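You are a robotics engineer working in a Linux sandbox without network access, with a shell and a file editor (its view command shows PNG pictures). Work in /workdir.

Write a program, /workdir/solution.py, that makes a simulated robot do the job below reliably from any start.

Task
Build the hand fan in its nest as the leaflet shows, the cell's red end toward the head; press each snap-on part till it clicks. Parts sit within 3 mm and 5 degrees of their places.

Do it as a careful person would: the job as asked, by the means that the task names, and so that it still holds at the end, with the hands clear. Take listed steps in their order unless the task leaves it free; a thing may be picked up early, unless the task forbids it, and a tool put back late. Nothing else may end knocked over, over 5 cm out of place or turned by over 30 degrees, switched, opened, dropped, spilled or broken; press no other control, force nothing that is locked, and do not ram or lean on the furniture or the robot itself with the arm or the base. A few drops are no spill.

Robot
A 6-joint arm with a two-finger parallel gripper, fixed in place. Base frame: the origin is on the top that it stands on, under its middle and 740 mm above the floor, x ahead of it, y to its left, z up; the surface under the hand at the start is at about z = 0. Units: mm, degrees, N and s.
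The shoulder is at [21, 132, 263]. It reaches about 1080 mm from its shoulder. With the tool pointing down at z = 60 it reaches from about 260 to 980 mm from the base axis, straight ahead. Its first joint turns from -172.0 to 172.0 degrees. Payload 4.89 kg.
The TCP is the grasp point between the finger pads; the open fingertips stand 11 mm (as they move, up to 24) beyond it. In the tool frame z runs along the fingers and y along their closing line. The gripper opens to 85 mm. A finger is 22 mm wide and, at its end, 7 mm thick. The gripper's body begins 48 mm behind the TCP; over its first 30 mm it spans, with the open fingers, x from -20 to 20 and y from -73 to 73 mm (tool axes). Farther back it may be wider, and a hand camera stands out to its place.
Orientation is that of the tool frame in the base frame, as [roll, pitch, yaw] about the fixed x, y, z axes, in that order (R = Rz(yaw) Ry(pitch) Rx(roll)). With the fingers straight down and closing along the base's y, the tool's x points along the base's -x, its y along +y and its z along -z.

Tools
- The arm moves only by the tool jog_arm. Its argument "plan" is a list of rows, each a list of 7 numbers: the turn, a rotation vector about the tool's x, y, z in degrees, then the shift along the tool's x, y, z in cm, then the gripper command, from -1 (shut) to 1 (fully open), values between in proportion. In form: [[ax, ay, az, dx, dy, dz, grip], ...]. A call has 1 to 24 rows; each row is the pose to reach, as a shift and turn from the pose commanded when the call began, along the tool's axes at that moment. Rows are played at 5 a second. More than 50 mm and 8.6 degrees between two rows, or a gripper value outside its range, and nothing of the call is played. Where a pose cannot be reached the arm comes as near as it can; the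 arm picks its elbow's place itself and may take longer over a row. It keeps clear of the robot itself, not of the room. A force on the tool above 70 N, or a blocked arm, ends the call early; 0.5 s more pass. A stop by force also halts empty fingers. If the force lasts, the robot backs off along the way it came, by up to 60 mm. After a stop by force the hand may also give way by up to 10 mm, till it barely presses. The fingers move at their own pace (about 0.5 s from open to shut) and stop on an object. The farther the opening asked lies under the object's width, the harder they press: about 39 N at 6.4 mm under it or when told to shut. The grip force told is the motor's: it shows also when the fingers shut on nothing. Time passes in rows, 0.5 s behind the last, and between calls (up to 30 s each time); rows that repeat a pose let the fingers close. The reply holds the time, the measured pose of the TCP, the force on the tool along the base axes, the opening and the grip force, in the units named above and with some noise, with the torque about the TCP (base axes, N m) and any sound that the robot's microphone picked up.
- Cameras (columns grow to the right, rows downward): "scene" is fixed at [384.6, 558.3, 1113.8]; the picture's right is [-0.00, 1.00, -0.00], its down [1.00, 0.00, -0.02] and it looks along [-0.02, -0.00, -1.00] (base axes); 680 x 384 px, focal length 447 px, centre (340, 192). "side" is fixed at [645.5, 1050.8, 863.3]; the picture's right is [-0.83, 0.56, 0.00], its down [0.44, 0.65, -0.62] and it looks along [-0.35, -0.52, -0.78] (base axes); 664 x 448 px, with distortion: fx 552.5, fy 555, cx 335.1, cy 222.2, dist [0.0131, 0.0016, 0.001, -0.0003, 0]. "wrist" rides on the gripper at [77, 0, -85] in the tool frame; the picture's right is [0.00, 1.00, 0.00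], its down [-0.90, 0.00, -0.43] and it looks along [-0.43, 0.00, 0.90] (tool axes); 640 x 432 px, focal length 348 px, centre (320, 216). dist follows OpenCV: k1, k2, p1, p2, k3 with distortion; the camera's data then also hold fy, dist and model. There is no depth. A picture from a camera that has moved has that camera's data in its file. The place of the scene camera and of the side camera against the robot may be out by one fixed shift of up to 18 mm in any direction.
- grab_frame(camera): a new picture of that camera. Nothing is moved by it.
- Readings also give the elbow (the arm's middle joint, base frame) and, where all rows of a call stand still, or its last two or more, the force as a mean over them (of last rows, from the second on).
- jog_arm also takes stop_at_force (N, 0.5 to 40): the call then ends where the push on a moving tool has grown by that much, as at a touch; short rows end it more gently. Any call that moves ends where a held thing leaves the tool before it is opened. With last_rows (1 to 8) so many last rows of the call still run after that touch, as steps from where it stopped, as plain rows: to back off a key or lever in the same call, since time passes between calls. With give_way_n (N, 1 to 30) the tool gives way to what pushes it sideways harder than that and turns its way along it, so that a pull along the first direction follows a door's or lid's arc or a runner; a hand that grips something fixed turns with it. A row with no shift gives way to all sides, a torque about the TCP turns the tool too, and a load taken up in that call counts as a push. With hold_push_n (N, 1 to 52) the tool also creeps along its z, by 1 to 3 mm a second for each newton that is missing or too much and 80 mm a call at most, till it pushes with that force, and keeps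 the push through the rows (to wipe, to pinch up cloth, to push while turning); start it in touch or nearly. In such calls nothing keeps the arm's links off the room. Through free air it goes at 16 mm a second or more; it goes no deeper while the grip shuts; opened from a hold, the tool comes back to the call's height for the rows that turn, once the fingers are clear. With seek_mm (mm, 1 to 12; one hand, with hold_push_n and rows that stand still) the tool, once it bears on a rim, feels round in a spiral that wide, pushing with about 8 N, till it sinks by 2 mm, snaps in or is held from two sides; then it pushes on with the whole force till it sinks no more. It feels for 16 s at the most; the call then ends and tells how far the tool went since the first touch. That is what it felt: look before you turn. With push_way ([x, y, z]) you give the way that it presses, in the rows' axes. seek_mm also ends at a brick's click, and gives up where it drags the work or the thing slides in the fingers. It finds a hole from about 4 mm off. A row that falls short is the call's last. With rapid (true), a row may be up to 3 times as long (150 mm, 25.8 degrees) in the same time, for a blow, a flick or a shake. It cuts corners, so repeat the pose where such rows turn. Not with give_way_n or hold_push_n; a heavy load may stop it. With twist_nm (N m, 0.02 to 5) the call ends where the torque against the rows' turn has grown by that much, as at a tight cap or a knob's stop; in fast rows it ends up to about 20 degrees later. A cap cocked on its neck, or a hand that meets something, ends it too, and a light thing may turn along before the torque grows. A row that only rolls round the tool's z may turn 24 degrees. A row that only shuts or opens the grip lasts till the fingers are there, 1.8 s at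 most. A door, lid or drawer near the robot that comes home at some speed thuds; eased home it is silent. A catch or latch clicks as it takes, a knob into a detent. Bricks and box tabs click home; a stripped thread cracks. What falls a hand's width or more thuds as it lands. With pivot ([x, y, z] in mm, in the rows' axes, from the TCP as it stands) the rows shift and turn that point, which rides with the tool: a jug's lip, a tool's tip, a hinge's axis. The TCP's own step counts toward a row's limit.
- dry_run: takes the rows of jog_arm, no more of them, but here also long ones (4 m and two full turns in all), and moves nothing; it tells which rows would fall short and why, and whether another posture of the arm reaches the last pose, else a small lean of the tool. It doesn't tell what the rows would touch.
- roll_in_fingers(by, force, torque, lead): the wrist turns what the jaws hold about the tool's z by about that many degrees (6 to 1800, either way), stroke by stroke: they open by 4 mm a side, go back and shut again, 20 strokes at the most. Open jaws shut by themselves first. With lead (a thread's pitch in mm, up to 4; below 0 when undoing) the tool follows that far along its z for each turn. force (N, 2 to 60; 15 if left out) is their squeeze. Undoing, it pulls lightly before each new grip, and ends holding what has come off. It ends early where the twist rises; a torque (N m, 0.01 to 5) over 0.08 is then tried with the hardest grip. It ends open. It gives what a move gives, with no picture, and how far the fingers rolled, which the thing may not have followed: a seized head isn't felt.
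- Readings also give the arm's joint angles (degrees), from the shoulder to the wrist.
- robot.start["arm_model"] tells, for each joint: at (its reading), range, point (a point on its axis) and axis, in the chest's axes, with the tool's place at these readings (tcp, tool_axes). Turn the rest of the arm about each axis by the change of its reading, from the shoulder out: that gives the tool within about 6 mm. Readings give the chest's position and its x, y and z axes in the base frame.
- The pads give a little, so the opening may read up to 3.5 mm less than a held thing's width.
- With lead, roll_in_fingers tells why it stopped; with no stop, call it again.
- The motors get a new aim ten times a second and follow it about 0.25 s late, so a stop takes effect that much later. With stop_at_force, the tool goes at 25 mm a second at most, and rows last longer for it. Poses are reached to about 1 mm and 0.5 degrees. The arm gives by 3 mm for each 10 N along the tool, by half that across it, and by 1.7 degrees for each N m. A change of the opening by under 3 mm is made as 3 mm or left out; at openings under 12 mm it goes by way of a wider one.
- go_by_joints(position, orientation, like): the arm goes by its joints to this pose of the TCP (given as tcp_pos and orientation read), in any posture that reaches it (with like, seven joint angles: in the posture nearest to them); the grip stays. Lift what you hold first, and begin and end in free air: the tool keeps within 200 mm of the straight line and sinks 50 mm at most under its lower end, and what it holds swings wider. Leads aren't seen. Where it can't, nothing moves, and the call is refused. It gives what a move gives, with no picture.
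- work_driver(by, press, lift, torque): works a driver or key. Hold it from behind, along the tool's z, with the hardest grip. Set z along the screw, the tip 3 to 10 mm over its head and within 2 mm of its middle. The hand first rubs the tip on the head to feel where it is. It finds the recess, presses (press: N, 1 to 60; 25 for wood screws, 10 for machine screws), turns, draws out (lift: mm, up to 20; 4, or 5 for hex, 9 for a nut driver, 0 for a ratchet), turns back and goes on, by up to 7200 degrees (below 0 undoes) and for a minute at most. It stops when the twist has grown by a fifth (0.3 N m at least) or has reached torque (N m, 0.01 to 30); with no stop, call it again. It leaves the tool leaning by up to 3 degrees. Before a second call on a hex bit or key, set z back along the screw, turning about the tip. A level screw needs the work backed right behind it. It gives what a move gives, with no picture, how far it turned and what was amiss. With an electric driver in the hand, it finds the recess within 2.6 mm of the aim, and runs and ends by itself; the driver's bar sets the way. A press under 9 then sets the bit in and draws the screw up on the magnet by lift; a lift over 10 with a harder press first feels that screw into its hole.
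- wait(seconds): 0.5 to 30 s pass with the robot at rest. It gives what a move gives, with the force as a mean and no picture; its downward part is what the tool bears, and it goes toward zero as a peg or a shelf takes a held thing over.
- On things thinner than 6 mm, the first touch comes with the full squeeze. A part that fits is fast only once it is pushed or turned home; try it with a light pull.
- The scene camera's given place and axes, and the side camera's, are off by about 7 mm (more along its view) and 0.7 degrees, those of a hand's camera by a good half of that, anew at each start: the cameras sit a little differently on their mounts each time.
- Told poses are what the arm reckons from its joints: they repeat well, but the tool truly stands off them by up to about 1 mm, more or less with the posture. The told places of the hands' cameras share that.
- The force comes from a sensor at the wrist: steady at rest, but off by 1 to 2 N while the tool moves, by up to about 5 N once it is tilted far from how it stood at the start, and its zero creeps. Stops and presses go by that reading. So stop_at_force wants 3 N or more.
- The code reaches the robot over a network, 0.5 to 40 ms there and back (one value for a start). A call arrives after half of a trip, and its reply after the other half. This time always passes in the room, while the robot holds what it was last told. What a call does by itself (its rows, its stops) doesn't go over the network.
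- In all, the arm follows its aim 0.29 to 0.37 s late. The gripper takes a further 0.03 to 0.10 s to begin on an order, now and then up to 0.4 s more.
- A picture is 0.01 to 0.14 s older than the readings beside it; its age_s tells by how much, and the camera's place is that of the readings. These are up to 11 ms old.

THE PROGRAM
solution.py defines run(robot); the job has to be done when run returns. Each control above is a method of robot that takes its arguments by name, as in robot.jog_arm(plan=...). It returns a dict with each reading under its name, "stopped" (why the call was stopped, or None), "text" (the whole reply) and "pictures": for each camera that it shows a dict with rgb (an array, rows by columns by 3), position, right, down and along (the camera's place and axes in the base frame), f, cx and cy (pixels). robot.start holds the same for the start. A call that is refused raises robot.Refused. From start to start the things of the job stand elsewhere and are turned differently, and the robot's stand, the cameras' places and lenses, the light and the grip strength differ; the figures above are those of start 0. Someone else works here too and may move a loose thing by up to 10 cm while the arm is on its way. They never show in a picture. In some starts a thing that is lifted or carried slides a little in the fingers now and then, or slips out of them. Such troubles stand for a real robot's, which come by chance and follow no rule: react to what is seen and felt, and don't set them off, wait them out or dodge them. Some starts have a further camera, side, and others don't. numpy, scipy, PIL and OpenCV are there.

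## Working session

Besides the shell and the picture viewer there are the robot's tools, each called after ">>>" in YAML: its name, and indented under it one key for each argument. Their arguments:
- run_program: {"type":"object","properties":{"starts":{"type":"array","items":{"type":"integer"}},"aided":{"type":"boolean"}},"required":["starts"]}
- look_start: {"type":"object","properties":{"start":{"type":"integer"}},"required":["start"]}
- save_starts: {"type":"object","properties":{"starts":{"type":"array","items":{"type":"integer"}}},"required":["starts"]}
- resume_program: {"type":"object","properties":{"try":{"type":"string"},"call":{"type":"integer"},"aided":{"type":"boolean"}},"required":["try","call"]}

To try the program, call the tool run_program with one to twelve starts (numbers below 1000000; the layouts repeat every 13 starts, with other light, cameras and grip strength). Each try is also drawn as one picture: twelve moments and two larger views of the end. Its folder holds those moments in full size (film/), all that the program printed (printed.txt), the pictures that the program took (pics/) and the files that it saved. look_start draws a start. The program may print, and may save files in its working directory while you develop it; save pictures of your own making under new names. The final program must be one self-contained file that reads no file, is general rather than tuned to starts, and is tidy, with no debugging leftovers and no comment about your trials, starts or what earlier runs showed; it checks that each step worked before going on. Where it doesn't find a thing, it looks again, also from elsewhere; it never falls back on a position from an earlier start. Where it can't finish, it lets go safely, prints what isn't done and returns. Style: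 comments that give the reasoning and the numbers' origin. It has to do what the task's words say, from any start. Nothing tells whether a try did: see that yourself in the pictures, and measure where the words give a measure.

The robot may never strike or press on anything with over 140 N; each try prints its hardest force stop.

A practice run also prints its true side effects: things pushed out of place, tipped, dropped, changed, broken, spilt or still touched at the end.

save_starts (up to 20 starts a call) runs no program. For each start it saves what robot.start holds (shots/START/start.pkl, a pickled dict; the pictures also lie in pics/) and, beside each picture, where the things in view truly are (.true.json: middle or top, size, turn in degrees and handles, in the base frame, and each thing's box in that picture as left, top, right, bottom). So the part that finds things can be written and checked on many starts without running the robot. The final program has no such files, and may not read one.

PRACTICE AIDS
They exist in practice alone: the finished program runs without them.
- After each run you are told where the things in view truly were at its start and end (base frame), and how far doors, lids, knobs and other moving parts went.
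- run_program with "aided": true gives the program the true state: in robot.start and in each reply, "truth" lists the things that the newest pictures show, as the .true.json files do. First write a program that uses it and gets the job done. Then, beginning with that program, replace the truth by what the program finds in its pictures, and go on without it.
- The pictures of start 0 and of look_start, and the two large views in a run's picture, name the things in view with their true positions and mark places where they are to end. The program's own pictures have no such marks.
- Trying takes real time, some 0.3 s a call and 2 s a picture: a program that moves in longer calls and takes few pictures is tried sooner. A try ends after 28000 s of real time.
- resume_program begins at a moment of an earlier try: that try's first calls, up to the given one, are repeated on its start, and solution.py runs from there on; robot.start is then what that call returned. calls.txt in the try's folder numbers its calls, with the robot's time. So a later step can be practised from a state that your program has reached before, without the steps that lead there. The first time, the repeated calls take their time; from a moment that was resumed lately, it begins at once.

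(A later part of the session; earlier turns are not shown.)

```bash
cd /workdir; cat src/d_vision.py src/e_arm.py
```

```text
# ---------------------------------------------------------------- pictures

# Maps of the bench cover all that the arm reaches, in cells of 2 mm; columns run along x and rows along y.
MESH, EXTENT, MAP = 2, 1100, (1101, 1101)


def cells(points):
    return ((np.asarray(points)[..., :2] + EXTENT) / MESH).round().astype(np.int32)


def disc(radius):
    size = 2 * round(radius / MESH) + 1
    return cv2.getStructuringElement(cv2.MORPH_ELLIPSE, (size, size))


# The hand camera in the tool frame, from the robot's data sheet.
CAMERA = pose((77, 0, -85), np.array([[0, 1, 0], [-0.90277, 0, -0.43013], [-0.43013, 0, 0.90277]]).T)


def reach_of_tips(gap):
    """How far the fingertips stand beyond the TCP: they swing on 57 mm links (11 mm open, 24.6 at most)."""
    return 11.2 + 0.96 * (np.sqrt(57.15 ** 2 - (gap / 2 - 4.9) ** 2) - 43.05)


def finger_boxes(gap):
    """Pad, finger and links of each side, as boxes in the tool frame."""
    tip, y = reach_of_tips(gap), gap / 2
    side = [box(-11, 11, y, y + 7.5, tip - 38, tip),
            np.vstack([rectangle(-8, 8, y + 7, y + 9, tip - 10), box(-8, 8, y + 7, y + 21, tip - 55, tip - 22)]),
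            np.vstack([rectangle(-19, 19, y - 1, y + 27, tip - 40), rectangle(-20, 20, 5, 73, -55)])]
    return [corners * (1, sign, 1) for corners in side for sign in (1, -1)]


class View:
    """A picture with its camera; for the hand camera, also the correction to its told pose, the TCP and the gap."""

    def __init__(self, picture, mount=np.eye(4), tcp=None, gap=None):
        self.rgb = picture['rgb'].astype(np.float32)
        self.size = np.array(self.rgb.shape[1::-1])
        axes = Rotation.from_matrix(np.array([picture[k] for k in ('right', 'down', 'along')]).T)
        self.told = pose(picture['position'], axes.as_matrix())
        if tcp is not None:
            # The told places of the camera and of the TCP disagree by up to 1 mm; moves go by the TCP's.
            self.told[:3, 3] += tcp - at(self.told @ inv(CAMERA))
        self.camera = self.told @ mount
        self.hand = self.told @ inv(CAMERA)
        self.focal = np.array([picture['f'], picture.get('fy', picture['f'])])
        self.centre = np.array([picture['cx'], picture['cy']]) - 0.5
        self.robot = [POLE, *STAND.bodies, *(apply(self.hand, body) for body in (finger_boxes(gap) if gap else []))]
        self.screens = [faces(body) for body in self.robot]
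        smooth = cv2.GaussianBlur(self.rgb, (0, 0), 0.7)
        self.slopes = [cv2.Sobel(smooth, -1, dx, 1 - dx, scale=1 / 8) for dx in (1, 0)]
        # Most of a picture is plain, so the median slope tells the grain; an edge has to stand well over it.
        self.faint = 0.8 + 2 * np.median(norm(self.slopes[0], axis=2))

    def hide(self, shape, T):
        """From now on, edges behind the shape at the pose T are not expected to show."""
        self.screens += [planes @ inv(T) for planes in shape.solids]

    def project(self, points, camera=None):
        local = apply(inv(self.camera if camera is None else camera), points)
        return self.centre + self.focal * local[..., :2] / np.maximum(local[..., 2:], 1)

    def inside(self, pixels, margin=3):
        return ((pixels > margin) & (pixels < self.size - 1 - margin)).all(-1)

    @property
    def matrix(self):
        """Takes points of the base frame to pixels, both in homogeneous form."""
        return np.vstack([np.c_[np.diag(self.focal), self.centre], Z]) @ inv(self.camera)[:3]

    @property
    def rays(self):
        """The direction in which each pixel looks."""
        pixels = np.dstack(np.meshgrid(*map(np.arange, self.size)))
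        return np.dstack([(pixels - self.centre) / self.focal, np.ones(self.size[::-1])]) @ self.camera[:3, :3].T

    def plan(self, image, z):
        """An image of this view's size redrawn on the map, as if all that it shows lay at the height z."""
        places = np.array([[MESH, 0, -EXTENT], [0, MESH, -EXTENT], [0, 0, z], [0, 0, 1]])
        return cv2.warpPerspective(image.astype(np.float32), self.matrix @ places, MAP,
                                   flags=cv2.INTER_LINEAR | cv2.WARP_INVERSE_MAP)

    def silhouette(self, bodies, brush=5):
        """Which pixels the convex bodies (corners in the base frame) take up, painted with a brush that wide."""
        mask = np.zeros(self.size[::-1], np.uint8)
        for body in bodies:
            depth = apply(inv(self.camera), body)[:, 2] - 10
            ahead = body[depth > 0]
            # What reaches behind the camera is cut off 10 mm before it.
            cuts = [a + (b - a) * p / (p - q) for a, p in zip(ahead, depth[depth > 0])
                    for b, q in zip(body[depth <= 0], depth[depth <= 0])]
            if len(ahead):
                cv2.fillConvexPoly(mask, cv2.convexHull(self.project([*ahead, *cuts]).round().astype(np.int32)), 1)
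        return cv2.dilate(mask, np.ones((brush, brush))) > 0

    def colours(self):
        """For each pixel, from 0 to 1, how much it looks like each material; brightness does not count."""
        r, g, b = np.log(cv2.GaussianBlur(self.rgb, (0, 0), 0.8) + 5).transpose(2, 0, 1)

        def over(value, limit):
            return np.clip(0.5 + (value - limit) / 0.1, 0, 1)

        # As (r - g, b - g) the bench reads about (-0.6, -0.17), white and grey (0, 0), the blue things (-0.4, 0.3
        # or more) and the board (-0.6, -0.35). Glare draws each toward white. The board's green is only some 0.16
        # yellower than the bench's, which colour casts could undo, so it is judged against the bench.
        yellow = g - b + 0.25 * (r - g)
        bench = np.median(np.append(yellow[(g - r > 0.3) & (g > b)], 0))
        return dict(grey=over(r - g, -0.17) * over(g - r, -0.35) * over(g - b, -0.12), red=over(r - g, 0.45),
                    blue=over(b - g, 0.08), green=over(yellow - bench, 0.09) * over(g - r, 0.17))

    def off_hue(self, mask):
        """For each pixel, from 0 to 1, how much it is greener than most of the mask, which shows a dark blue plate."""
        r, g, b = cv2.GaussianBlur(self.rgb, (0, 0), 0.8).transpose(2, 0, 1)
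        # Neither shade nor glare alters this angle. It is 19 degrees on the plates and 25 to 30 on the blue parts.
        hue = np.degrees(np.arctan2(g - r, b - r))
        return np.clip((hue - np.median(hue[mask]) - 3) / 2, 0, 1)

    def clarity(self):
        """How well each pixel shows the bench: best straight under the camera, not at all behind the robot."""
        steepness = np.maximum(-self.rays[..., 2] / norm(self.rays, axis=2), 0)
        return steepness.astype(np.float32) ** 8 * (steepness > 0.5) * ~self.silhouette(self.robot)

    def tint(self, bodies, colour):
        """The share of the bodies' silhouette that has the colour, as far as the robot leaves it in sight."""
        mask = self.silhouette(bodies, 1) & ~self.silhouette(self.robot)
        return self.colours[colour][mask].sum() / (mask.sum() + 10)

    def brightness(self, points):
        """How bright the picture is at the points; 1 is where its brightest twentieth begins."""
        columns, rows = np.clip(self.project(points).round(), 0, self.size - 1).astype(int).T
        return (np.median(self.rgb[rows, columns]) + 1) / np.percentile(self.rgb, 95)

    def outline(self, shape, T):
        """The shape's edge points that should show, with their pixels and the edges' normals there."""
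        points, tangents = shape.edges(apply(inv(T), at(self.camera)))
        pixels = self.project(apply(T, points))
        along = self.project(apply(T, points + 0.1 * tangents)) - pixels
        normals = along[:, ::-1] * (-1, 1) / (norm(along, axis=1, keepdims=True) + 1e-9)
        keep = self.inside(pixels) & ~hidden(apply(T, points), at(self.camera), self.screens)
        return points[keep], pixels[keep], normals[keep]

    def changes(self, earlier):
        """For each pixel, from 0 to 1, how much it shows something else than an earlier view from the same place."""
        places = at(self.camera) + self.rays * (25 - self.camera[2, 3]) / self.rays[..., 2:]
        then = cv2.remap(earlier.rgb, earlier.project(places).astype(np.float32), None, cv2.INTER_LINEAR,
                         borderMode=cv2.BORDER_REPLICATE)
        # The shell's play in the nest may have moved its edges and its fine grille by a pixel or two.
        now, then = (np.log(cv2.GaussianBlur(rgb, (0, 0), 1.5) + 25) for rgb in (self.rgb, then))
        now -= np.median(now - then, axis=(0, 1))  # the exposure varies
        excess = now - np.clip(now, cv2.erode(then, np.ones((3, 3))), cv2.dilate(then, np.ones((3, 3))))
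        # A change of hue cannot be a shadow, so it counts threefold.
        change = abs(excess).max(2) + 2 * np.ptp(excess, axis=2)
        return np.clip(change / 0.15 - 0.3, 0, 1) * ~self.silhouette(self.robot)

    def keep(self, mask):
        """Forgets all edges but those in or next to the mask."""
        mask = cv2.dilate(mask.astype(np.uint8), np.ones((5, 5)))[..., None]
        self.slopes = [slope * mask for slope in self.slopes]

    def directions(self, blur=0):
        """The edges' directions as double angles: a match scores 1, texture averages 0, and contrast hardly counts."""
        gx, gy = self.slopes
        xx, xy, yy = (gx * gx).sum(2), (gx * gy).sum(2), (gy * gy).sum(2)
        field = np.dstack([xx - yy, 2 * xy]) / (xx + yy + 4 * self.faint ** 2)[..., None]
        return cv2.GaussianBlur(field, (0, 0), blur) if blur else field

    def nearest_edges(self, pixels, normals, reach):
        """For each pixel, the offset along its normal to the best edge within reach (nan if none)."""
        steps = np.arange(-reach - 0.5, reach + 0.6, 0.5)
        where = (pixels[:, None] + steps[:, None] * normals[:, None]).astype(np.float32)
        gx, gy = (cv2.remap(g, where, None, cv2.INTER_CUBIC) for g in self.slopes)
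        nx, ny = normals.T[:, :, None, None]
        across, along = norm(gx * nx + gy * ny, axis=2), norm(gx * ny - gy * nx, axis=2)
        before, here, after = across[:, :-2], across[:, 1:-1], across[:, 2:]
        peak = (here >= before) & (here > after) & (here > self.faint) & (here > 1.5 * along[:, 1:-1])
        merit = peak * here / (here + 3 * self.faint) * (1 - 0.6 * (steps[1:-1] / reach) ** 2)
        best = np.arange(len(pixels)), merit.argmax(1)
        vertex = 0.25 * (before - after)[best] / np.minimum((before - 2 * here + after)[best], -1e-6)
        return np.where(peak[best], steps[1:-1][best[1]] + vertex, np.nan)


def lattice(radius, step, height=0):
    """Shifts a step apart, within a radius sideways and a height up and down."""
    level, upright = (np.arange(-(span // step), span // step + 1) * step for span in (radius, height))
    return np.array([p for p in itertools.product(level, level, upright) if norm(p[:2]) <= radius])


def distinct(pixels):
    """The numbers of those pixels that are left when each square of four keeps one."""
    return np.sort(np.unique(pixels // 2 @ (1, 1000), return_index=True)[1])


def search(views, shape, guesses, shifts, blur=0):
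    """Tries each guess with all the shifts; gives the poses whose edges best follow the pictures', best first."""
    fields, results = [view.directions(blur) for view in views], []
    for T in guesses:
        scores = np.zeros(len(shifts))
        for view, field in zip(views, fields):
            points, pixels, normals = view.outline(shape, T)
            count = len(distinct(pixels))
            if count:
                some = distinct(pixels)[np.linspace(0, count - 1, min(count, 160 // len(views))).astype(int)]
                lens = view.matrix.astype(np.float32)
                starts, steps = lens[:, :3] @ apply(T, points[some]).T + lens[:, 3:], lens[:, :3] @ shifts.T
                u, v, w = starts.astype(np.float32)[:, :, None] + steps.astype(np.float32)[:, None]
                nx, ny = normals[some].T
                found = cv2.remap(field, u / w, v / w, cv2.INTER_LINEAR)
                scores += ((nx * nx - ny * ny) @ found[..., 0] + 2 * nx * ny @ found[..., 1]) * count / len(some)
        results.append((scores.max(), pose(shifts[scores.argmax()]) @ T))
    return [T for _, T in sorted(results, key=lambda result: -result[0])]


def refine(views, shape, T, freedom, reaches=(3, 2, 1.5), frame=None, mount_freedom=(0,) * 6, seen=None):
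    """Fits the shape's pose to the edges in the views.

    freedom holds how far the pose may plausibly be off along and about each axis of the frame (0: not at all; the
    frame is the shape's own if none is given), mount_freedom the same for the hand camera, which is then corrected
    in the views. seen may give for each view the pose at which the shape appears in it, if that is far from T.
    Gives the pose and the support: the share of the shape's edges that the pictures show within a pixel.
    """
    spread = np.r_[freedom, mount_freedom].astype(float)
    free = np.flatnonzero(spread)
    cameras = [view.camera for view in views]
    frame = T if frame is None else frame
    x, support = np.zeros(12), 0

    def moved(x):
        return frame @ nudge(x[:6]) @ inv(frame) @ T

    for reach in reaches:
        pairs, expected = [], 0
        for view, camera, start in zip(views, cameras, seen or [moved(x)] * len(views)):
            points, pixels, normals = view.outline(shape, start)
            expected += len(points)
            if len(points):
                offsets = view.nearest_edges(pixels, normals, reach)
                ok = ~np.isnan(offsets)
                pairs.append((view, camera, points[ok], (pixels * normals).sum(1)[ok] + offsets[ok], normals[ok]))
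        if sum(len(pair[2]) for pair in pairs) < 12:
            return T, 0

        def misses(x):
            placed, mount = moved(x), nudge(x[6:])
            return np.concatenate([(view.project(apply(placed, points), camera @ mount) * normals).sum(1) - found
                                   for view, camera, points, found, normals in pairs])

        for _ in range(4):
            r = misses(x)
            J = np.stack([(misses(x + 0.01 * np.eye(12)[i]) - r) / 0.01 for i in free], axis=1)
            # Cauchy weights drop false edges. Neighbouring samples err alike, so 40 count as independent per view.
            scale = max(0.4, reach / 4, np.median(np.abs(r)))
            w = min(1, 40 * len(views) / len(r)) / (0.4 ** 2 * (1 + (r / scale) ** 2))
            x[free] -= np.linalg.solve(J.T @ (w[:, None] * J) + np.diag(spread[free] ** -2),
                                       J.T @ (w * r) + x[free] / spread[free] ** 2)
        for view, camera in zip(views, cameras):
            view.camera = camera @ nudge(x[6:])
        support, seen = (np.abs(misses(x)) < 1).sum() / expected, None
    return moved(x), support


# ---------------------------------------------------------------- the arm

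class Trouble(Exception):
    """A step did not work out; a fresh attempt may."""


class Missing(Exception):
    """The job cannot go on."""


WIDEST = 85  # the gripper's full opening
STIFFNESS = 10 / 3  # N for each mm that the arm gives along the tool; twice that across it


def between(A, B, step=45, twist=8):
    """Poses along the straight line from A to B, no farther apart than a row may be."""
    six = six_of(inv(A) @ B)
    count = int(max(1, np.ceil(norm(six[:3]) / step), np.ceil(norm(six[3:]) / twist)))
    return [A @ nudge(six * k / count) for k in range(1, count + 1)]


class Linkage:
    """The arm's geometry in its usual posture; the link lengths are those of the arm model."""

    def __init__(self, start):
        model = start['arm_model']
        self.origin = np.add(model['point'][0], start['chest position'])
        self.limits = np.delete(model['range'], 2, axis=0)  # the third of the seven joints is a dummy
        self.limits[2] = 20, 160  # a straighter elbow moves the hand poorly; a sharper one meets the robot's body

    def solve(self, T):
        """Joint angles and the centres of the two elbow and three wrist housings; None if out of reach."""
        x, _, z, place = T[:3].T
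        wrist = place - 242.1 * z - self.origin
        if norm(wrist[:2]) < 160:
            return None
        j1 = bearing(wrist) - np.degrees(np.arcsin(134 / norm(wrist[:2])))
        out, side = heading(j1), heading(j1 + 90)
        if abs(z @ side) > 0.9:
            return None
        back = unit(np.cross(side, z))
        upper = wrist + 100 * back
        u, v = upper @ out, upper[2]
        cosine = (u * u + v * v - 425 ** 2 - 392 ** 2) / (2 * 425 * 392)
        if abs(cosine) > 1:
            return None
        j3 = np.arccos(cosine)
        j2 = np.arctan2(u, v) - np.arctan2(392 * np.sin(j3), 425 + 392 * cosine)
        j4 = j2 + j3 + np.arctan2(-back[2], -back @ out)
        j6 = np.arctan2(np.cross(back, x) @ z, back @ x)
        joints = np.r_[j1, np.degrees([j2, j3, j4, np.arccos(z @ side), j6])]
        elbow = 425 * (np.sin(j2) * out + np.cos(j2) * Z)
        return joints, self.origin + [elbow + 138 * side, elbow, upper - 134 * side, upper, wrist]

    def margin(self, T):
        """How many degrees the joints stay from their limits at T (negative if it cannot be reached)."""
        solution = self.solve(T)
        if solution is None:
            return -99
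        room = np.minimum(solution[0] - self.limits[:, 0], self.limits[:, 1] - solution[0])
        return room.min()

    def axes(self, joints):
        j1, j2, j3, j4, j5, j6 = joints
        return (turn(Z, j1) @ turn(Y, j2 + j3 - j4) @ turn(X, 90 - j5) @ turn(Z, 180 - j6) @ DOWN)[:3, :3]

    def at_ease(self, T):
        """T moved toward or away from the base to where the hand can turn and rise freely."""
        wrist = (at(T) - 242.1 * T[:3, 2] - self.origin) * (1, 1, 0)
        return pose(unit(wrist) * np.clip(norm(wrist), 420, 750) - wrist) @ T

    def swing(self, A, B):
        """Poses from A to B round the base, with the wrist turning the way that its limits allow."""
        joints = [self.solve(T)[0] for T in (A, B)]
        wrists = [at(T) - 242.1 * T[:3, 2] - self.origin for T in (A, B)]
        polar = [np.array([norm(w[:2]), bearing(w), at(T)[2]]) for w, T in zip(wrists, (A, B))]

        def point(t):
            radius, angle, height = polar[0] + (polar[1] - polar[0]) * t
            axes = self.axes(joints[0] + (joints[1] - joints[0]) * t)
            place = self.origin + radius * heading(angle) + 242.1 * axes[:, 2]
            return pose((place[0], place[1], height), axes)

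        fine = [point(t) for t in np.linspace(0, 1, 9)]
        count = int(np.ceil(8 * max((np.array(apart(P, Q)) / (45, 8)).max() for P, Q in zip(fine, fine[1:]))))
        return [point(k / count) for k in range(1, count)] + [B]


class Arm:
    """Moves the tool to poses in the base frame. Rows count from the commanded pose, so that is tracked."""

    def __init__(self, robot):
        self.robot, self.reading = robot, robot.start
        self.linkage = Linkage(robot.start)
        self.goal, self.opening = self.pose, self.gap
        self.clicked, self.tare = False, np.zeros(3)

    @property
    def pose(self):
        axes = Rotation.from_euler('xyz', self.reading['orientation'], degrees=True)
        return pose(self.reading['tcp_pos'], axes.as_matrix())

    @property
    def gap(self):
        return self.reading['finger_gap']

    @property
    def force(self):
        """The force on the tool, against the reading when it last began to feel its way."""
        return self.reading['wrist_force'] - self.tare

    @property
    def push(self):
        return self.force[2]

    def rows(self, poses):
        rows, last = [], np.zeros(3)
        for T in poses:
            step, twist = np.split(six_of(inv(self.goal) @ T), 2)
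            # Past half a revolution, a rotation vector has to grow on and not flip.
            last = twist - 360 * unit(twist) if norm(twist - last) > 200 else twist
            rows.append(np.r_[last, step / 10, min(1, 2 * self.opening / WIDEST - 1)].tolist())
        return rows

    def accepts(self, poses):
        """Whether the robot, which alone knows its own body and stand, can pass through the poses."""
        some = np.unique(np.linspace(len(poses) - 1, 0, 24).round().astype(int))
        return 'fall short' not in self.robot.dry_run(plan=self.rows([poses[k] for k in some]))['text']

    def call(self, poses, **options):
        """Plays one call's rows; True if the touch that was asked for ended them."""
        try:
            self.reading = self.robot.jog_arm(plan=self.rows(poses), **options)
        except self.robot.Refused as refusal:
            raise Trouble(str(refusal)) from refusal
        self.clicked |= 'snap' in str(self.reading.get('heard'))
        stopped = self.reading['stopped']
        if not stopped:
            self.goal = poses[-1]
        elif 'as was asked' in stopped:
            way = unit(at(poses[-1]) - at(self.goal))
            self.goal = pose(way * (way @ (at(self.pose) - at(self.goal)))) @ self.goal
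            return True
        else:
            self.goal = self.pose
            raise Trouble(stopped)
        return False

    def follow(self, poses):
        """Goes through the poses, in free air."""
        while poses:
            # Beyond half a revolution the rows' rotation vectors would lie farther apart than their poses.
            batch = list(itertools.takewhile(lambda T: apart(self.goal, T)[1] < 170, poses[:24]))
            poses = poses[len(batch):]
            self.call(batch)
            distance, angle = apart(self.goal, self.pose)
            if distance > 6 or angle > 4:
                self.goal = self.pose
                raise Trouble('the arm fell short of a pose')
            if distance > 1 or angle > 0.5:
                # Poses are reached to 1 mm and 0.5 degrees; more than that is drift in the tracking.
                self.goal = self.goal @ nudge(0.7 * six_of(inv(self.goal) @ self.pose))
                poses = between(self.goal, poses[0]) + poses[1:] if poses else []

    def move(self, T, step=45):
        self.follow(between(self.goal, T, step))

    def settle(self, T):
        """Goes to T and takes out what is left of the sideways error; the arm ignores steps under 0.8 mm."""
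        self.move(shift(z=2) @ T, 10)
        self.tare += self.force
        for _ in range(3):
            miss = (at(T) - at(self.pose)) * (1, 1, 0)
            if norm(miss) < 0.25:
                break
            self.call([pose(miss - 0.8 * Z) @ self.goal])

    def feel(self, depth, step=1.5):
        """Goes down to the height depth, or until the push on the tool has grown by 4 N."""
        self.tare += self.force
        poses = between(self.goal, shift(z=depth - self.pose[2, 3]) @ self.goal, step)
        for first in range(0, len(poses), 24):
            if self.call(poses[first:first + 24], stop_at_force=4):
                break

    def ease(self):
        """Takes the push off, so that nothing springs when the fingers open."""
        for _ in range(3):
            if self.push > 4:
                self.call([shift(z=self.push / STIFFNESS) @ self.goal])

    def rise(self, height):
        self.move(shift(z=height) @ self.goal, 15)

    def grip(self, opening):
        self.opening = max(0, opening)
        self.call([self.goal])
```

```bash
cd /workdir; cat src/f_room.py src/g_find.py
```

```text
# ---------------------------------------------------------------- keeping clear

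def skin(corners, spacing):
    """Points all over the surface of the corners' convex hull."""
    points = []
    for triangle in corners[ConvexHull(corners).simplices]:
        n = int(np.ceil(norm(triangle - np.roll(triangle, 1, axis=0), axis=1).max() / spacing))
        points.append([(i, j, n - i - j) for i in range(n + 1) for j in range(n + 1 - i)] @ triangle / n)
    points = np.vstack(points)
    return points[np.unique((points / (0.6 * spacing)).round(), axis=0, return_index=True)[1]]


# Behind the fingers, in the tool frame: the gripper's body, the wrist sensor, and the camera on its bracket.
BODY = np.vstack([skin(corners, 14) for corners in
                  (box(-20, 20, -73, 73, -78, -48), cylinder(48, -200, -78), box(30, 98, -21, 21, -130, -65))])
# The arm's housings reach 65 mm from their centres, and the forearm's end some 80 mm down, so 100 mm are kept free
# under them. Their upper halves can meet nothing that the lower ones miss.
HOUSING = np.array([65 * np.cos(dip) * heading(a) - 100 * np.sin(dip) * Z
                    for a in range(0, 360, 30) for dip in (0, 0.5, 1, 1.5)])


@functools.cache
def hand_points(gap):
    """Points on the hand, in the tool frame."""
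    return np.vstack([BODY] + [np.vstack([corners, skin(corners, 8)]) for corners in finger_boxes(gap)])


@functools.cache
def sweep_points(width, opening):
    """Points on the room that the fingers sweep as they close from an opening on a width, in the tool frame."""
    return np.vstack([skin(np.vstack(ends), 2.5) for ends in zip(finger_boxes(width), finger_boxes(opening))])


class Room:
    """What is known to stand on the bench."""

    def __init__(self, linkage):
        self.linkage = linkage
        self.things = {'stand': (STAND, shift())}  # name: (shape, pose)

    def __getitem__(self, name):
        return self.things[name][1]

    def bodies(self, names):
        return [body for name in names if name in self.things for body in self.things[name][0].placed(self[name])]

    def floor(self, place):
        """The height of what a thing would lie on at a place: the bench, or the plate of a fixture."""
        for name in {'nest', 'rest', 'holder'} & set(self.things):
            plate, point = self.things[name][0].bodies[0], apply(inv(self[name]), place)
            if (plate.min(0) < point)[:2].all() and (point < plate.max(0))[:2].all():
                return plate[:, 2].max()
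        return 0

    def beside_nest(self, place):
        """How far a place is from the nest's plate."""
        plate, point = NEST.bodies[0], apply(inv(self['nest']), place)
        return norm((point - np.clip(point, plate.min(0), plate.max(0)))[:2])

    def relief(self, margin, without=(), centre=0, zoom=1):
        """Gives a function that tells how high things stand at points, with all of them widened by the margin.

        With a zoom it is that much finer, and holds only around the centre.
        """
        heights = np.full(MAP, -0.1, np.float32)  # under 0 where the bench is bare
        bodies = self.bodies(name for name in self.things if name not in without)
        for body in sorted(bodies, key=lambda body: body[:, 2].max()):
            top = body[:, 2].max() + min(margin - 1.2, 1)
            cv2.fillConvexPoly(heights, cv2.convexHull(cells((body - centre) * zoom)), top)
        heights = cv2.dilate(heights, disc(margin * zoom)).T
        return lambda points: heights[tuple(np.clip(cells((points - centre) * zoom), 0, MAP[0] - 1).T)]

    def free_places(self, near):
        """Places on the bench that are clear all round and easy to reach, the nearest first."""
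        places = apply(self['nest'], list(itertools.product(range(-380, 1, 30), range(-480, 481, 30), [0])))
        reach = norm((places - self.linkage.origin)[:, :2], axis=1)
        places = places[(self.relief(50)(places) < 0) & (reach > 400) & (reach < 780)]
        return places[np.argsort(norm(places - near, axis=1))]

    def robot_points(self, T, hand):
        joints = self.linkage.solve(T)[1]
        centres = np.vstack([joints, np.linspace(joints[1], joints[2], 6)[1:-1]])
        return np.vstack([apply(T, hand), (centres[:, None] + HOUSING).reshape(-1, 3)])

    def lift(self, T, hand, relief):
        """How far the tool would have to rise from T for the hand and the arm to clear the relief."""
        points = self.robot_points(T, hand)
        return (relief(points) - points[:, 2]).max()

    def overhang(self, T, hand):
        """How far the robot stands out toward the walls, which are just past the bench's back and right edges."""
        if self.linkage.margin(T) < 0:
            return np.inf
        if 'nest' not in self.things:
            return 0
        # The nest is bolted square to the bench, 350 mm from the one edge and 640 mm from the other.
        x, y, _ = apply(inv(self['nest']), self.robot_points(T, hand)).T
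        return max(0, x.max() - 330, -640 - y.min())

    def fits(self, T, hand, relief, rise=0):
        """Whether the tool can stand at T, and rise from there."""
        return (self.overhang(T, hand) == 0 and self.lift(T, hand, relief) <= 0
                and self.overhang(shift(z=rise) @ T, hand) == 0)

    def route(self, stops, hand, pace):
        """Rows through the stops: straight up, round the base low over whatever is in the way, and straight down."""
        way = stops[:1] + [T for P, Q in zip(stops, stops[1:]) for T in self.linkage.swing(P, Q)]
        if pace < 1:  # a load is kept low
            way = [shift(z=min(stop[2, 3] for stop in stops) - T[2, 3]) @ T for T in way]
        if not all(map(self.linkage.solve, way)):
            return None
        # Passing 12 mm over at least 20 mm also clears any small part that is no longer where it was seen.
        relief = self.relief(18)
        level = np.array([T[2, 3] for T in way])
        needed = level + [max(0, self.lift(T, hand, lambda points: np.maximum(relief(points), 20) + 12)) for T in way]
        # The arm cuts corners, so it climbs a row early, comes down a row late and pauses at both ends.
        blocked = np.pad(np.where(needed > level, needed, 0), 1)
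        needed = np.max([needed, blocked[:-2], blocked[2:]], axis=0)
        way = [shift(z=z) @ T for z, T in zip(needed - level, way)]
        overhangs = [self.overhang(T, hand) for T in way]
        if max(overhangs) == np.inf or max(overhangs) > overhangs[0] + 10:
            return None
        way = [stops[0], way[0], *way, way[-1], stops[-1]]
        return [T for P, Q in zip(way, way[1:]) for T in between(P, Q, 48 * pace, 8.3 * pace ** 0.5)]

# ---------------------------------------------------------------- finding things

def matches(correlate, yaws, distance, least, corner=(0, 0), mesh=MESH):
    """Scores and level poses of the peaks in the maps that correlate gives for each yaw, best first.

    The maps begin at the corner (a column and a row); peaks lie a distance apart and score over the least.
    """
    best, best_yaw = -1, 0
    for yaw in yaws:
        scores = correlate(yaw)
        best, best_yaw = np.maximum(best, scores), np.where(scores > best, yaw, best_yaw)
    peaks = np.argwhere((best == cv2.dilate(best, np.ones((2 * distance // mesh + 1,) * 2))) & (best > least))
    found = [(best[tuple(peak)], flat(mesh * (peak[::-1] + corner) - EXTENT, best_yaw[tuple(peak)])) for peak in peaks]
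    return sorted(found, key=lambda match: -match[0])


def nest_candidates(view):
    """Rough poses of the nest, best first: where a pale plate with a dark ring and two dark bars matches the map."""
    shown = view.plan(np.ones(view.size[::-1]), 15)[::2, ::2] > 0.99
    pale = np.sqrt(view.plan(view.rgb.min(2), 15))[::2, ::2]
    pale[~shown] = np.median(pale[shown])
    ticks = np.arange(-160, 161, 2 * MESH)
    grid = np.dstack([*np.meshgrid(ticks, ticks), np.zeros((len(ticks),) * 2)])

    def correlate(yaw):
        x, y, _ = np.moveaxis(apply(shift(-62.5) @ turn(Z, -yaw), grid), 2, 0)
        r = np.hypot(x, y)
        dark = ((r > 35) & (r < 50)) | ((abs(x + 60) < 7) & (abs(y) < 18)) | ((abs(x + 128) < 7) & (abs(y) < 28))
        plate = (abs(x + 62.5) < 122.5) & (abs(y) < 65) & ~dark
        # The ring gets three times the weight, so that it counts about as much as the outline.
        weight = (abs(x + 62.5) < 140) * (abs(y) < 83) * (1 + 2 * (r < 60))
        weight = weight / weight.sum()
        pattern = plate - (weight * plate).sum()
        variance = cv2.filter2D(pale ** 2, -1, weight) - cv2.filter2D(pale, -1, weight) ** 2
        spread = np.sqrt((np.maximum(variance, 0) + 1) * (weight * pattern ** 2).sum())
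        return shown * cv2.filter2D(pale, -1, weight * pattern) / spread

    # Other things correlate by 0.5 at the most.
    return [F @ shift(62.5) for _, F in matches(correlate, range(0, 360, 5), 60, 0.52, mesh=2 * MESH)]


def mosaic(views, images, z):
    """The mean of the views' images on the map at the height z; pixels that are nan do not count."""
    total, weights = 0, 1e-4
    for view, image in zip(views, images):
        weight = view.clarity * ~np.isnan(image)
        total, weights = total + view.plan(weight * np.nan_to_num(image), z), weights + view.plan(weight, z)
    return total / weights


def coloured(look, T):
    """The bodies of a thing at the pose T that have its colour."""
    return look.shape.placed(T) if look.patch is None else [apply(T, look.patch)]


def candidates(patches, look, least):
    """Level poses at which the thing's footprint has the colour and the band around it has not, with their scores."""
    size = int(norm(look.shape.corners, axis=1).max() / MESH) + 8
    x, y, width, height = cv2.boundingRect(cv2.dilate((patches > 2 * least).astype(np.uint8), np.ones((21, 21))))
    if not width:
        return []
    patches = patches[y:y + height, x:x + width]

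    def correlate(yaw):
        footprint = np.zeros((2 * size + 1,) * 2, np.float32)
        for body in coloured(look, turn(Z, yaw) @ look.lying):
            cv2.fillConvexPoly(footprint, cv2.convexHull((body[:, :2] / MESH + size).round().astype(np.int32)), 1)
        band = cv2.dilate(footprint, disc(10)) - cv2.dilate(footprint, disc(2))
        pattern = footprint / footprint.sum() - band / band.sum()
        return cv2.filter2D(patches, -1, pattern, borderType=cv2.BORDER_CONSTANT)

    return matches(correlate, range(0, look.period or 1, 12), 16, least, (x, y))


def best_views(views, shape, T):
    """The one or two views that show most of the shape from nearest by."""
    def quality(view):
        corners = view.project(apply(T, shape.corners))
        columns, rows = corners[view.inside(corners)].astype(int).T
        return (view.clarity[rows, columns] ** 0.3).sum() / norm(at(view.camera) - at(T))

    views = sorted(views, key=quality, reverse=True)[:2]
    return [view for view in views if quality(view) >= 0.4 * quality(views[0])]


def measure(views, look, T, radius, swivel):
    """Fits a thing that lies within a radius and a swivel of the pose T; gives its pose and the support."""
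    F = T @ inv(look.lying)
    yaws = range(-swivel, swivel + 1, 3) if look.period else (0,)
    heights, _, pitches = ((-play, 0, play) if play > 1 else (0,) for play in look.play)
    guesses = [F @ turn(Z, yaw) @ shift(z=z) @ turn(Y, pitch) @ look.lying
               for yaw in yaws for z in heights for pitch in pitches]
    freedom = (4, 4, *look.play, 4 * bool(look.period))
    fits = [refine(views, look.shape, S, freedom, (4, 3, 2, 1.5), S @ inv(look.lying))
            for S in search(views[:1], look.shape, guesses, lattice(radius, 0.8))[:len(heights) + len(pitches) - 1]]
    return max(fits, key=lambda fit: fit[1], default=(T, 0))


def end_for_end(look, T):
    middle = pose(apply(T, look.shape.middle))
    return middle @ turn(Z, 180) @ inv(middle) @ T


def identify(views, look, F):
    """Fits a thing at a candidate's level pose, whose colour patch does not tell which end is which."""
    views = best_views(views, look.shape, F @ look.lying)
    if look.shape is CELL:
        return measure(views, look, F @ look.lying, 6, 180)
    ends = [F @ look.lying, end_for_end(look, F @ look.lying)][:1 + (look.period == 360)]
    return max((measure(views, look, T, 10, 36 if look.period < 360 else 12) for T in ends), key=lambda fit: fit[1])


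def attitudes(look):
    """All the ways in which a thing may be turned, 15 degrees apart, or 12 mm at the ends of a long thing."""
    step = min(15, int(700 / look.shape.radius))
    spins = [turn(Y, -90)] if look.shape is CELL else [turn(Z, spin) for spin in range(0, look.period or 1, step)]
    return [turn(Z, yaw) @ turn(Y, tilt) @ spin for tilt in range(0, look.tumble + 1, step) for spin in spins
            for yaw in np.linspace(0, 360, max(1, round(360 / step * np.sin(np.radians(tilt)))), endpoint=False)]


def evidence(views, shape, T):
    """The number of the shape's edge points that show, less half the number of those that should and do not."""
    total = 0
    for view in views:
        _, pixels, normals = view.outline(shape, T)
        if len(pixels):
            shows = abs(view.nearest_edges(pixels, normals, 1.5)) < 1
            total += len(distinct(pixels[shows])) - len(distinct(pixels[~shows])) / 2
    return total


def hole_in_sight(views, T):
    """Above 0 if the views show the dark hole in the underside of a knob at T, under 0 if they show a plain face."""
    hole, face = (apply(T, circle(radius, 0)) for radius in (1.2, 6))
    return sum(0.7 - view.brightness(hole) / view.brightness(face)
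               for view in views if unit(at(T) - at(view.camera)) @ T[:3, 2] > 0.3)


def right_way_round(name, views, T):
    """Whether the cell's red end or the board's white socket is where the pose T has it; edges hardly tell that."""
    if name == 'cell':
        return max(view.tint(coloured(LOOKS[name], T), 'red') for view in views) > 0.3
    # The socket's top reads 0.8 or more, the dark components at the board's other end 0.3 or less.
    socket = apply(T, rectangle(-3.2, -2.2, -3, 3, 17.6))
    return name != 'board' or np.median([view.brightness(socket) for view in views]) > 0.5


def measure_fallen(views, masks, look, places, anchor):
    """Fits a thing that may lie any way up, with its anchor point at that of the places which the masks show best."""
    shape, places = look.shape, places.reshape(-1, 3)
    size = shape.radius * views[0].focal[0] / views[0].camera[2, 3]  # in pixels
    votes = np.zeros(len(places))
    for view, mask in zip(views, masks):
        pixels = view.project(places)
        columns, rows = pixels[view.inside(pixels)].round().astype(int).T
        votes[view.inside(pixels)] += cv2.GaussianBlur(mask.astype(np.float32), (0, 0), size / 3)[rows, columns] ** 0.5
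    if votes.max() < 0.2 * len(views):
        return shift(), 0
    guesses = [pose(places[votes.argmax()]) @ R @ pose(-anchor) for R in attitudes(look)]
    step = 1.5 + shape.radius / 25
    guesses = search(views, shape, guesses, lattice(5 * step, step, 6 * step), 1 + size / 25)[:60]
    freedom = (5, 5, 5, 10 * (shape is not CELL), 10, 10 * bool(look.period))

    def best(guesses):
        guesses = search(views, shape, guesses, lattice(4, 1, 4), 1 + size / 60)[:30]
        fits = [refine(views, shape, T, freedom, (7, 5, 3, 2, 1.5), T @ pose(shape.middle)) for T in guesses]
        return max(fits, key=lambda fit: evidence(views, shape, fit[0]))[0]

    # Many a part has nearly the same outline when it is turned over or end for end.
    T = best(guesses)
    flips = [pose(shape.middle) @ turn(axis, 180) @ pose(-shape.middle) for axis in (X, Y, Z)]
    T = best([T] + [shift(z=z) @ T @ flip for flip in flips for z in (-5, 0, 5)])
    if shape is KNOB:
        T = max((T, T @ flips[0]), key=lambda T: hole_in_sight(views, T))
    return refine(views, shape, T, freedom, (2, 1.5), T @ pose(shape.middle))
```

```bash
cd /workdir; cat src/h_job.py
```

```text
# ---------------------------------------------------------------- watching the bench

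FAIR_PATCH = 0.25  # a part that lies free scores 0.5 to 1; one that is tipped or half hidden, half of that


def gaze(place, yaw, height, slant=0.27):
    """The upright tool pose that puts the camera this high over a place, and slant times as far to one side.

    At a slant of 0.27 the place is in the finger-free part of the picture, at 0.7 between the open fingers.
    """
    return flat(place, yaw) @ shift(slant * height - CAMERA[0, 3], 0, height + CAMERA[2, 3]) @ DOWN


class Surveyor:
    """Takes the hand camera about and keeps the room's list of things up to date."""

    def __init__(self, robot):
        self.robot, self.arm = robot, Arm(robot)
        self.room = Room(self.arm.linkage)
        self.mount = np.eye(4)
        self.loose = list(LOOKS)  # the things that lie about
        self.looks = dict(LOOKS)  # how each of them lies now
        self.lost = {}  # name: where a thing was when it went missing
        self.stations = []  # the tool poses from which the nest is watched,
        self.earlier = {}  # and the views from there after the last step that worked, by the station's number

    def look(self):
        picture = self.robot.grab_frame(camera='wrist')['pictures']['wrist']
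        return View(picture, self.mount, at(self.arm.pose), self.arm.gap)

    def hand(self):
        return hand_points(round(max(self.arm.gap, self.arm.opening)))

    def pace(self):
        return 1

    def reach(self, T, onward=(), via=()):
        """Goes to T, by way of via if it can, if the robot can get there and on through the onward poses."""
        hand, here, linkage = self.hand(), self.arm.goal, self.arm.linkage
        for stops in ([here, *via, T], [here, T], [here, linkage.at_ease(here), linkage.at_ease(T), T]):
            rows = all(map(linkage.solve, stops)) and self.room.route(stops, hand, self.pace())
            if rows and self.arm.accepts([*rows, *onward]):
                self.arm.follow(rows)
                return True
        return False

    def go(self, *targets, via=lambda T: ()):
        """Goes to the first of the poses that the robot can get to, and gives its number."""
        for number, T in enumerate(targets):
            if self.reach(T, via=via(T)):
                return number
        raise Trouble('no way leads there')

    def view_from(self, place, yaws, height, slant=0.27, leans=(0,)):
        """A view of a place. Leaning from or toward the base, the hand gets to places that are too near or too far."""
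        hand, relief, across = self.hand(), self.room.relief(20), np.cross(Z, place - self.arm.linkage.origin)
        poses = [pose(place) @ turn(across, lean) @ pose(-place) @ gaze(place, yaw, height, slant)
                 for lean in leans for yaw in yaws]
        self.go(*(T for T in poses if self.room.fits(T, hand, relief)))
        return self.look()

    def views_round(self, place, yaw, height, slant=0.27, leans=(0, 15, -15, 30, -30)):
        """Yields views of a place from one side after the other, as far as the arm gets there."""
        self.arm.opening = WIDEST
        for side in (180, 90, 270, 0):
            with contextlib.suppress(Trouble):
                yield self.view_from(place, yaw + side + np.array([0, 20, -20]), height, slant, leans)

    def watch_nest(self):
        self.arm.opening = WIDEST
        views = {number: self.look() for number, T in self.stations if self.reach(T)}
        self.stations.reverse()  # the next round begins where this one ended
        return views

    def find_nest(self):
        # With the camera 420 mm up, the fingers pass over all things, of which the leaflet is the highest.
        self.arm.move(flat(at(self.arm.goal), bearing(self.arm.goal[:3, 0]), 335) @ DOWN)
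        pictures, origin = self.robot.start['pictures'], self.arm.linkage.origin
        for aside in (-30, 30, 0, None):
            for N in (N for name in ('scene', 'wrist') for N in nest_candidates(View(pictures[name]))[:2]):
                self.room.things['nest'] = NEST, N
                view = self.view_from(at(N), bearing(N[:3, 0]) + np.array([180, 160, 200, 135, 225]), 420)
                N = search([view], NEST, [N @ turn(Z, d) for d in range(-6, 7, 2)], lattice(50, 1.5))[0]
                N, support = refine([view], NEST, N, (5, 5, 4, 0, 0, 3))
                if support > 0.4:
                    self.room.things['nest'] = NEST, flat(at(N), bearing(N[:3, 0]))
                    return view
                del self.room.things['nest']
            if aside is not None:
                # The arm may be hiding the nest. The scene camera hangs over the bench, so there is room near it.
                angle = bearing(pictures['scene']['position'] - origin) + aside
                self.go(gaze(origin + 500 * heading(angle), angle + 180, 420))
                pictures = {name: self.robot.grab_frame(camera=name)['pictures'][name] for name in ('scene', 'wrist')}
        raise Trouble('the nest is not to be seen')

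    def find_leaflet(self, view):
        guesses = [self.room['nest'] @ shift(110, y) @ turn(Z, yaw) for y in range(-210, 211, 70)
                   for yaw in range(-12, 13)]
        L, support = refine([view], LEAFLET, search([view], LEAFLET, guesses, lattice(70, 2))[0], (5, 5, 0, 0, 0, 3))
        self.room.things['leaflet'] = LEAFLET, L

    def calibrate(self, first):
        """Finds how the hand camera truly sits: only then do views of the nest from all sides agree."""
        N = self.room['nest']
        views = [first, *self.views_round(apply(N, (-50, 0, 0)), bearing(N[:3, 0]), 200, leans=[0])]
        guesses = [shift(z=z) @ N for z in range(-18, 19, 3)]
        rough = [search([view], NEST, guesses, lattice(24, 1))[0] for view in views]
        seen = [refine([view], NEST, T, (5, 5, 5, 0.5, 0.5, 3), (5, 3, 2))[0] for view, T in zip(views, rough)]
        # The camera's told place is off by some 4 mm and 0.5 degrees.
        N, support = refine(views, NEST, N, (5, 5, 0, 0, 0, 3), (2, 3, 2, 1.5), None, (4, 4, 7, 0.5, 0.5, 0.5), seen)
        if support < 0.6:
            raise Trouble('the views of the nest do not agree')
        self.room.things['nest'] = NEST, N
        self.mount = inv(first.told) @ first.camera
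        self.earlier = dict(enumerate(views[1:]))
        self.stations = sorted(((number, view.hand) for number, view in self.earlier.items()),
                               key=lambda station: self.arm.linkage.solve(station[1])[0][5])
        return views

    def overviews(self, height):
        """Pictures that between them show all of the bench in front of the leaflet, as far as the arm reaches."""
        N, linkage = self.room['nest'], self.arm.linkage
        places = apply(N, list(itertools.product(range(-430, 140, 40), range(-500, 501, 40), [0])))
        radii = norm((places - linkage.origin)[:, :2], axis=1)
        places = places[(radii > 130) & (radii < 1050)]
        hand, relief = self.hand(), self.room.relief(20)
        stations = [gaze(place, yaw, height) for place in places[::3] for yaw in range(0, 360, 45)]
        stations = [T for T in stations if norm((at(T) - linkage.origin)[:2]) > 370 and linkage.margin(T) > 5
                    and self.room.fits(T, hand, relief)]
        # The fingers leave the picture free down to a little under its middle; a border keeps whole parts inside.
        lens = View(self.robot.start['pictures']['wrist'])
        pixels = np.array([lens.project(places, T @ CAMERA) for T in stations])
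        shows = lens.inside(pixels, 35) & (pixels[..., 1] < lens.centre[1] + 0.13 * lens.focal[1])
        views, unseen = [], np.ones(len(places), bool)
        while (shows & unseen).sum(1).max() > 4:
            travel = [norm(at(T) - at(self.arm.goal)) + 2 * apart(T, self.arm.goal)[1] for T in stations]
            best = np.argsort(np.divide(travel, 60) - (shows & unseen).sum(1) - 99 * (shows & unseen).any(1))[:12]
            unseen &= ~shows[best[self.go(*(stations[k] for k in best))]]
            views.append(self.look())
        return views

    def likeness(self, name, view):
        """For each pixel, from 0 to 1, how much it has the thing's colour; nan where a known thing may have it too."""
        colour, plates = LOOKS[name].colour, {'rest', 'holder'}
        alike = {other for other, look in LOOKS.items() if look.colour == colour}
        known = view.silhouette(self.room.bodies({'leaflet', 'nest', 'fan', 'shell', 'cell'} | alike))
        image = np.where(known, np.nan, view.colours[colour])
        if name in self.lost and name not in plates and colour in ('blue', 'green'):
            # It may have fallen on a blue plate, whose sheen also tints the board. The plates' rims are left out.
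            mask = view.silhouette(self.room.bodies(plates), 1).astype(np.uint8)
            mask = cv2.erode(mask, np.ones((7, 7))) > 0
            mask &= ~view.silhouette(view.robot + self.room.bodies(set(self.room.things) - plates))
            if mask.any():
                image[mask] = view.off_hue(mask)[mask]
        return image

    def patches(self, name, views):
        """Scores and level poses of the best four patches on the bench that have about the thing's colour and size."""
        look, found = LOOKS[name], []
        images = (self.likeness(name, view) for view in views)
        # A board that stands on edge fills little of its footprint, so failing all else a faint patch counts for it.
        least = FAIR_PATCH / 2 if name == 'board' else FAIR_PATCH
        for score, F in views and candidates(mosaic(views, images, look.height), look, least):
            x, y, _ = apply(inv(self.room['nest']), at(F))
            if -480 < x < 250 and abs(y) < 620:
                found.append((score, shift(z=self.room.floor(at(F)) * (look.tumble > 90)) @ F))
        return ([patch for patch in found if patch[0] > FAIR_PATCH] or found)[:4]

    def enter(self, name, T, look=None):
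        self.looks[name] = look or LOOKS[name]
        self.room.things[name] = LOOKS[name].shape, T
        self.lost.pop(name, None)

    def lose(self, name):
        self.lost[name] = at(self.room.things.pop(name)[1]) * (1, 1, 0)

    def find_all(self, names, views):
        """Looks for things that lie as they usually do, the larger ones first."""
        for name in names:
            self.room.things.pop(name, None)
        for name in names:
            fits = [(score, *identify(views, LOOKS[name], F)) for score, F in self.patches(name, views)]
            score, T, support = max(fits, key=lambda fit: fit[0] * fit[2], default=(0, None, 0))
            if score * support > 0.2:
                self.enter(name, T)

    def survey(self):
        view = self.find_nest()
        self.find_leaflet(view)
        views = self.calibrate(view)
        self.find_leaflet(view)
        self.find_all(self.loose, views + self.overviews(360))

    def check_neighbours(self, place, views):
        """Measures the things round a place anew: a falling part may have knocked them, and the fingers pass close."""
        for name in self.loose:
            look = self.looks[name]
            if name in self.room.things and norm(self.room.bodies([name])[0] - place, axis=1).min() < 70:
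                T, support = measure(best_views(views, look.shape, self.room[name]), look, self.room[name], 12, 12)
                if support > 0.5:
                    self.enter(name, T, look)

    def on_bench(self, name, views):
        """Yields fits for the patches in the views, each made from all sides close by."""
        look = LOOKS[name]
        anchor = look.shape.middle if look.patch is None else look.patch.mean(0)
        for _, F in self.patches(name, views)[:3]:
            place = apply(F @ look.lying, anchor)
            yaw, height = bearing(place - self.arm.linkage.origin), 150 + look.shape.radius
            # Only a slanting view shows the end faces of a small part that lies on its side.
            close = list(self.views_round(place, yaw, height, 0.7 if look.shape.radius < 30 else 0.27))
            if close:
                self.check_neighbours(place, close)
                masks = [np.nan_to_num(self.likeness(name, view)) for view in close]
                yield measure_fallen(close, masks, look, place + lattice(21, 3, 9), anchor)

    def in_nest(self, name):
        """Yields a fit for what is new on the nest and the fan. Pale on pale, a part shows only as a change."""
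        views = {number: view for number, view in self.watch_nest().items() if number in self.earlier}
        masks = [view.changes(self.earlier[number]) for number, view in views.items()]
        for view, mask in zip(views.values(), masks):
            view.keep(mask > 0.3)
        if views:
            places = apply(self.room['nest'], np.mgrid[-195:70:3, -75:76:3, 10:75:3].reshape(3, -1).T)
            yield measure_fallen(list(views.values()), masks, LOOKS[name], places, LOOKS[name].shape.middle)

    def near_last_place(self, name):
        """Yields fits for a thing around the place where it went missing."""
        place = self.lost[name]
        beside = self.room.beside_nest(place)
        if beside < 15:
            yield from self.in_nest(name)
        views = self.views_round(place, bearing(place - self.arm.linkage.origin), 330)
        yield from self.on_bench(name, list(itertools.islice(views, 3)))
        if 15 <= beside < 200:
            yield from self.in_nest(name)

    def all_over(self, name, height):
        """Yields fits for a thing anywhere on the bench. The others may have been moved too, so they are found anew."""
        views = self.overviews(height)
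        self.find_all([other for other in self.loose if other != name and self.looks[other] is LOOKS[other]], views)
        yield from self.on_bench(name, views)

    def seek(self, name):
        """Gives the pose of a missing thing. Right fits show half of their edges or more, false ones up to half."""
        best = None, 0
        searches = [self.near_last_place(name)] if name in self.lost else []
        for fits in (*searches, self.all_over(name, 330), self.all_over(name, 260)):
            for fit in fits:
                best = max(best, fit, key=lambda fit: fit[1])
                if best[1] > 0.6:
                    break
            if best[1] > 0.45:
                break
        if best[1] < 0.38:
            raise Missing(f'the {name} is nowhere to be seen')
        return best[0]

    def locate(self, name):
        """Makes sure that the room has the thing, and notes how it lies."""
        if name in self.room.things:
            return
        usual, T = LOOKS[name], self.seek(name)
        if name == 'board' and T[2, 0] > 0.98 and T[2, 2] > 0:
            # On its components its two ends look alike, but the top edge is the lower one.
            T = T @ shift(z=9.9) @ turn(X, 180) @ shift(z=-9.9)
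        fallen = usual._replace(colour=None, period=360)
        for look in [usual] + [fallen._replace(lying=BOARD_ON_BACK)] * (name == 'board'):
            F = T @ inv(look.lying)
            level = flat(at(F), bearing(F[:3, 0]), self.room.floor(at(F)) * (look.tumble > 0))
            if np.less(apart(F, level), (3, 8)).all():
                self.enter(name, level @ look.lying, look)
                return
        self.enter(name, T, fallen._replace(lying=inv(flat(apply(T, usual.shape.middle), 0)) @ T, play=(0.5, 1, 1)))

    def fallen(self, name):
        return self.looks[name].colour is None

    def stands(self, name):
        """Whether this is the board, standing in the holder's slot."""
        return self.looks[name] is STANDING_BOARD

    def sight(self, name, view, radius, swivel):
        """Measures a loose thing anew from close by."""
        look, T = self.looks[name], self.room[name]
        if self.stands(name):
            # It leans in the slot by a few degrees.
            H = self.sight('holder', view, radius, 3)
            foot = min((H @ slot for slot in SLOTS), key=lambda foot: apart(foot, T)[1])
            T = search([view], look.shape, [foot @ turn(Y, pitch) for pitch in range(-8, 9, 2)], lattice(0, 1))[0]
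            T, support = refine([view], look.shape, T, (0.2, 2, 0.1, 0, 5, 2), (4, 3, 2, 1.5))
        else:
            if name == 'holder' and 'cell' in self.room.things:
                view.hide(*self.room.things['cell'])
            T, support = measure([view], look, T, radius, swivel)
            if name in ('board', 'cover') and not self.fallen(name):
                # From far above, their two ends look much the same.
                other, better = measure([view], look, end_for_end(look, T), 4, 3)
                if better > max(0.6, support + 0.1):
                    self.enter(name, other)
                    raise Trouble(f'the {name} lies the other way round')
        # Glare can bleach a part, so the better its edges match, the less of its colour has to show.
        colourless = look.colour and view.tint(coloured(look, T), look.colour) < min(0.3, 0.95 - support)
        if colourless or support < (0.3 if self.fallen(name) else 0.4):
            self.lose(name)
            raise Trouble(f'the {name} is no longer where it was seen')
        self.enter(name, T, look)
        return T
```

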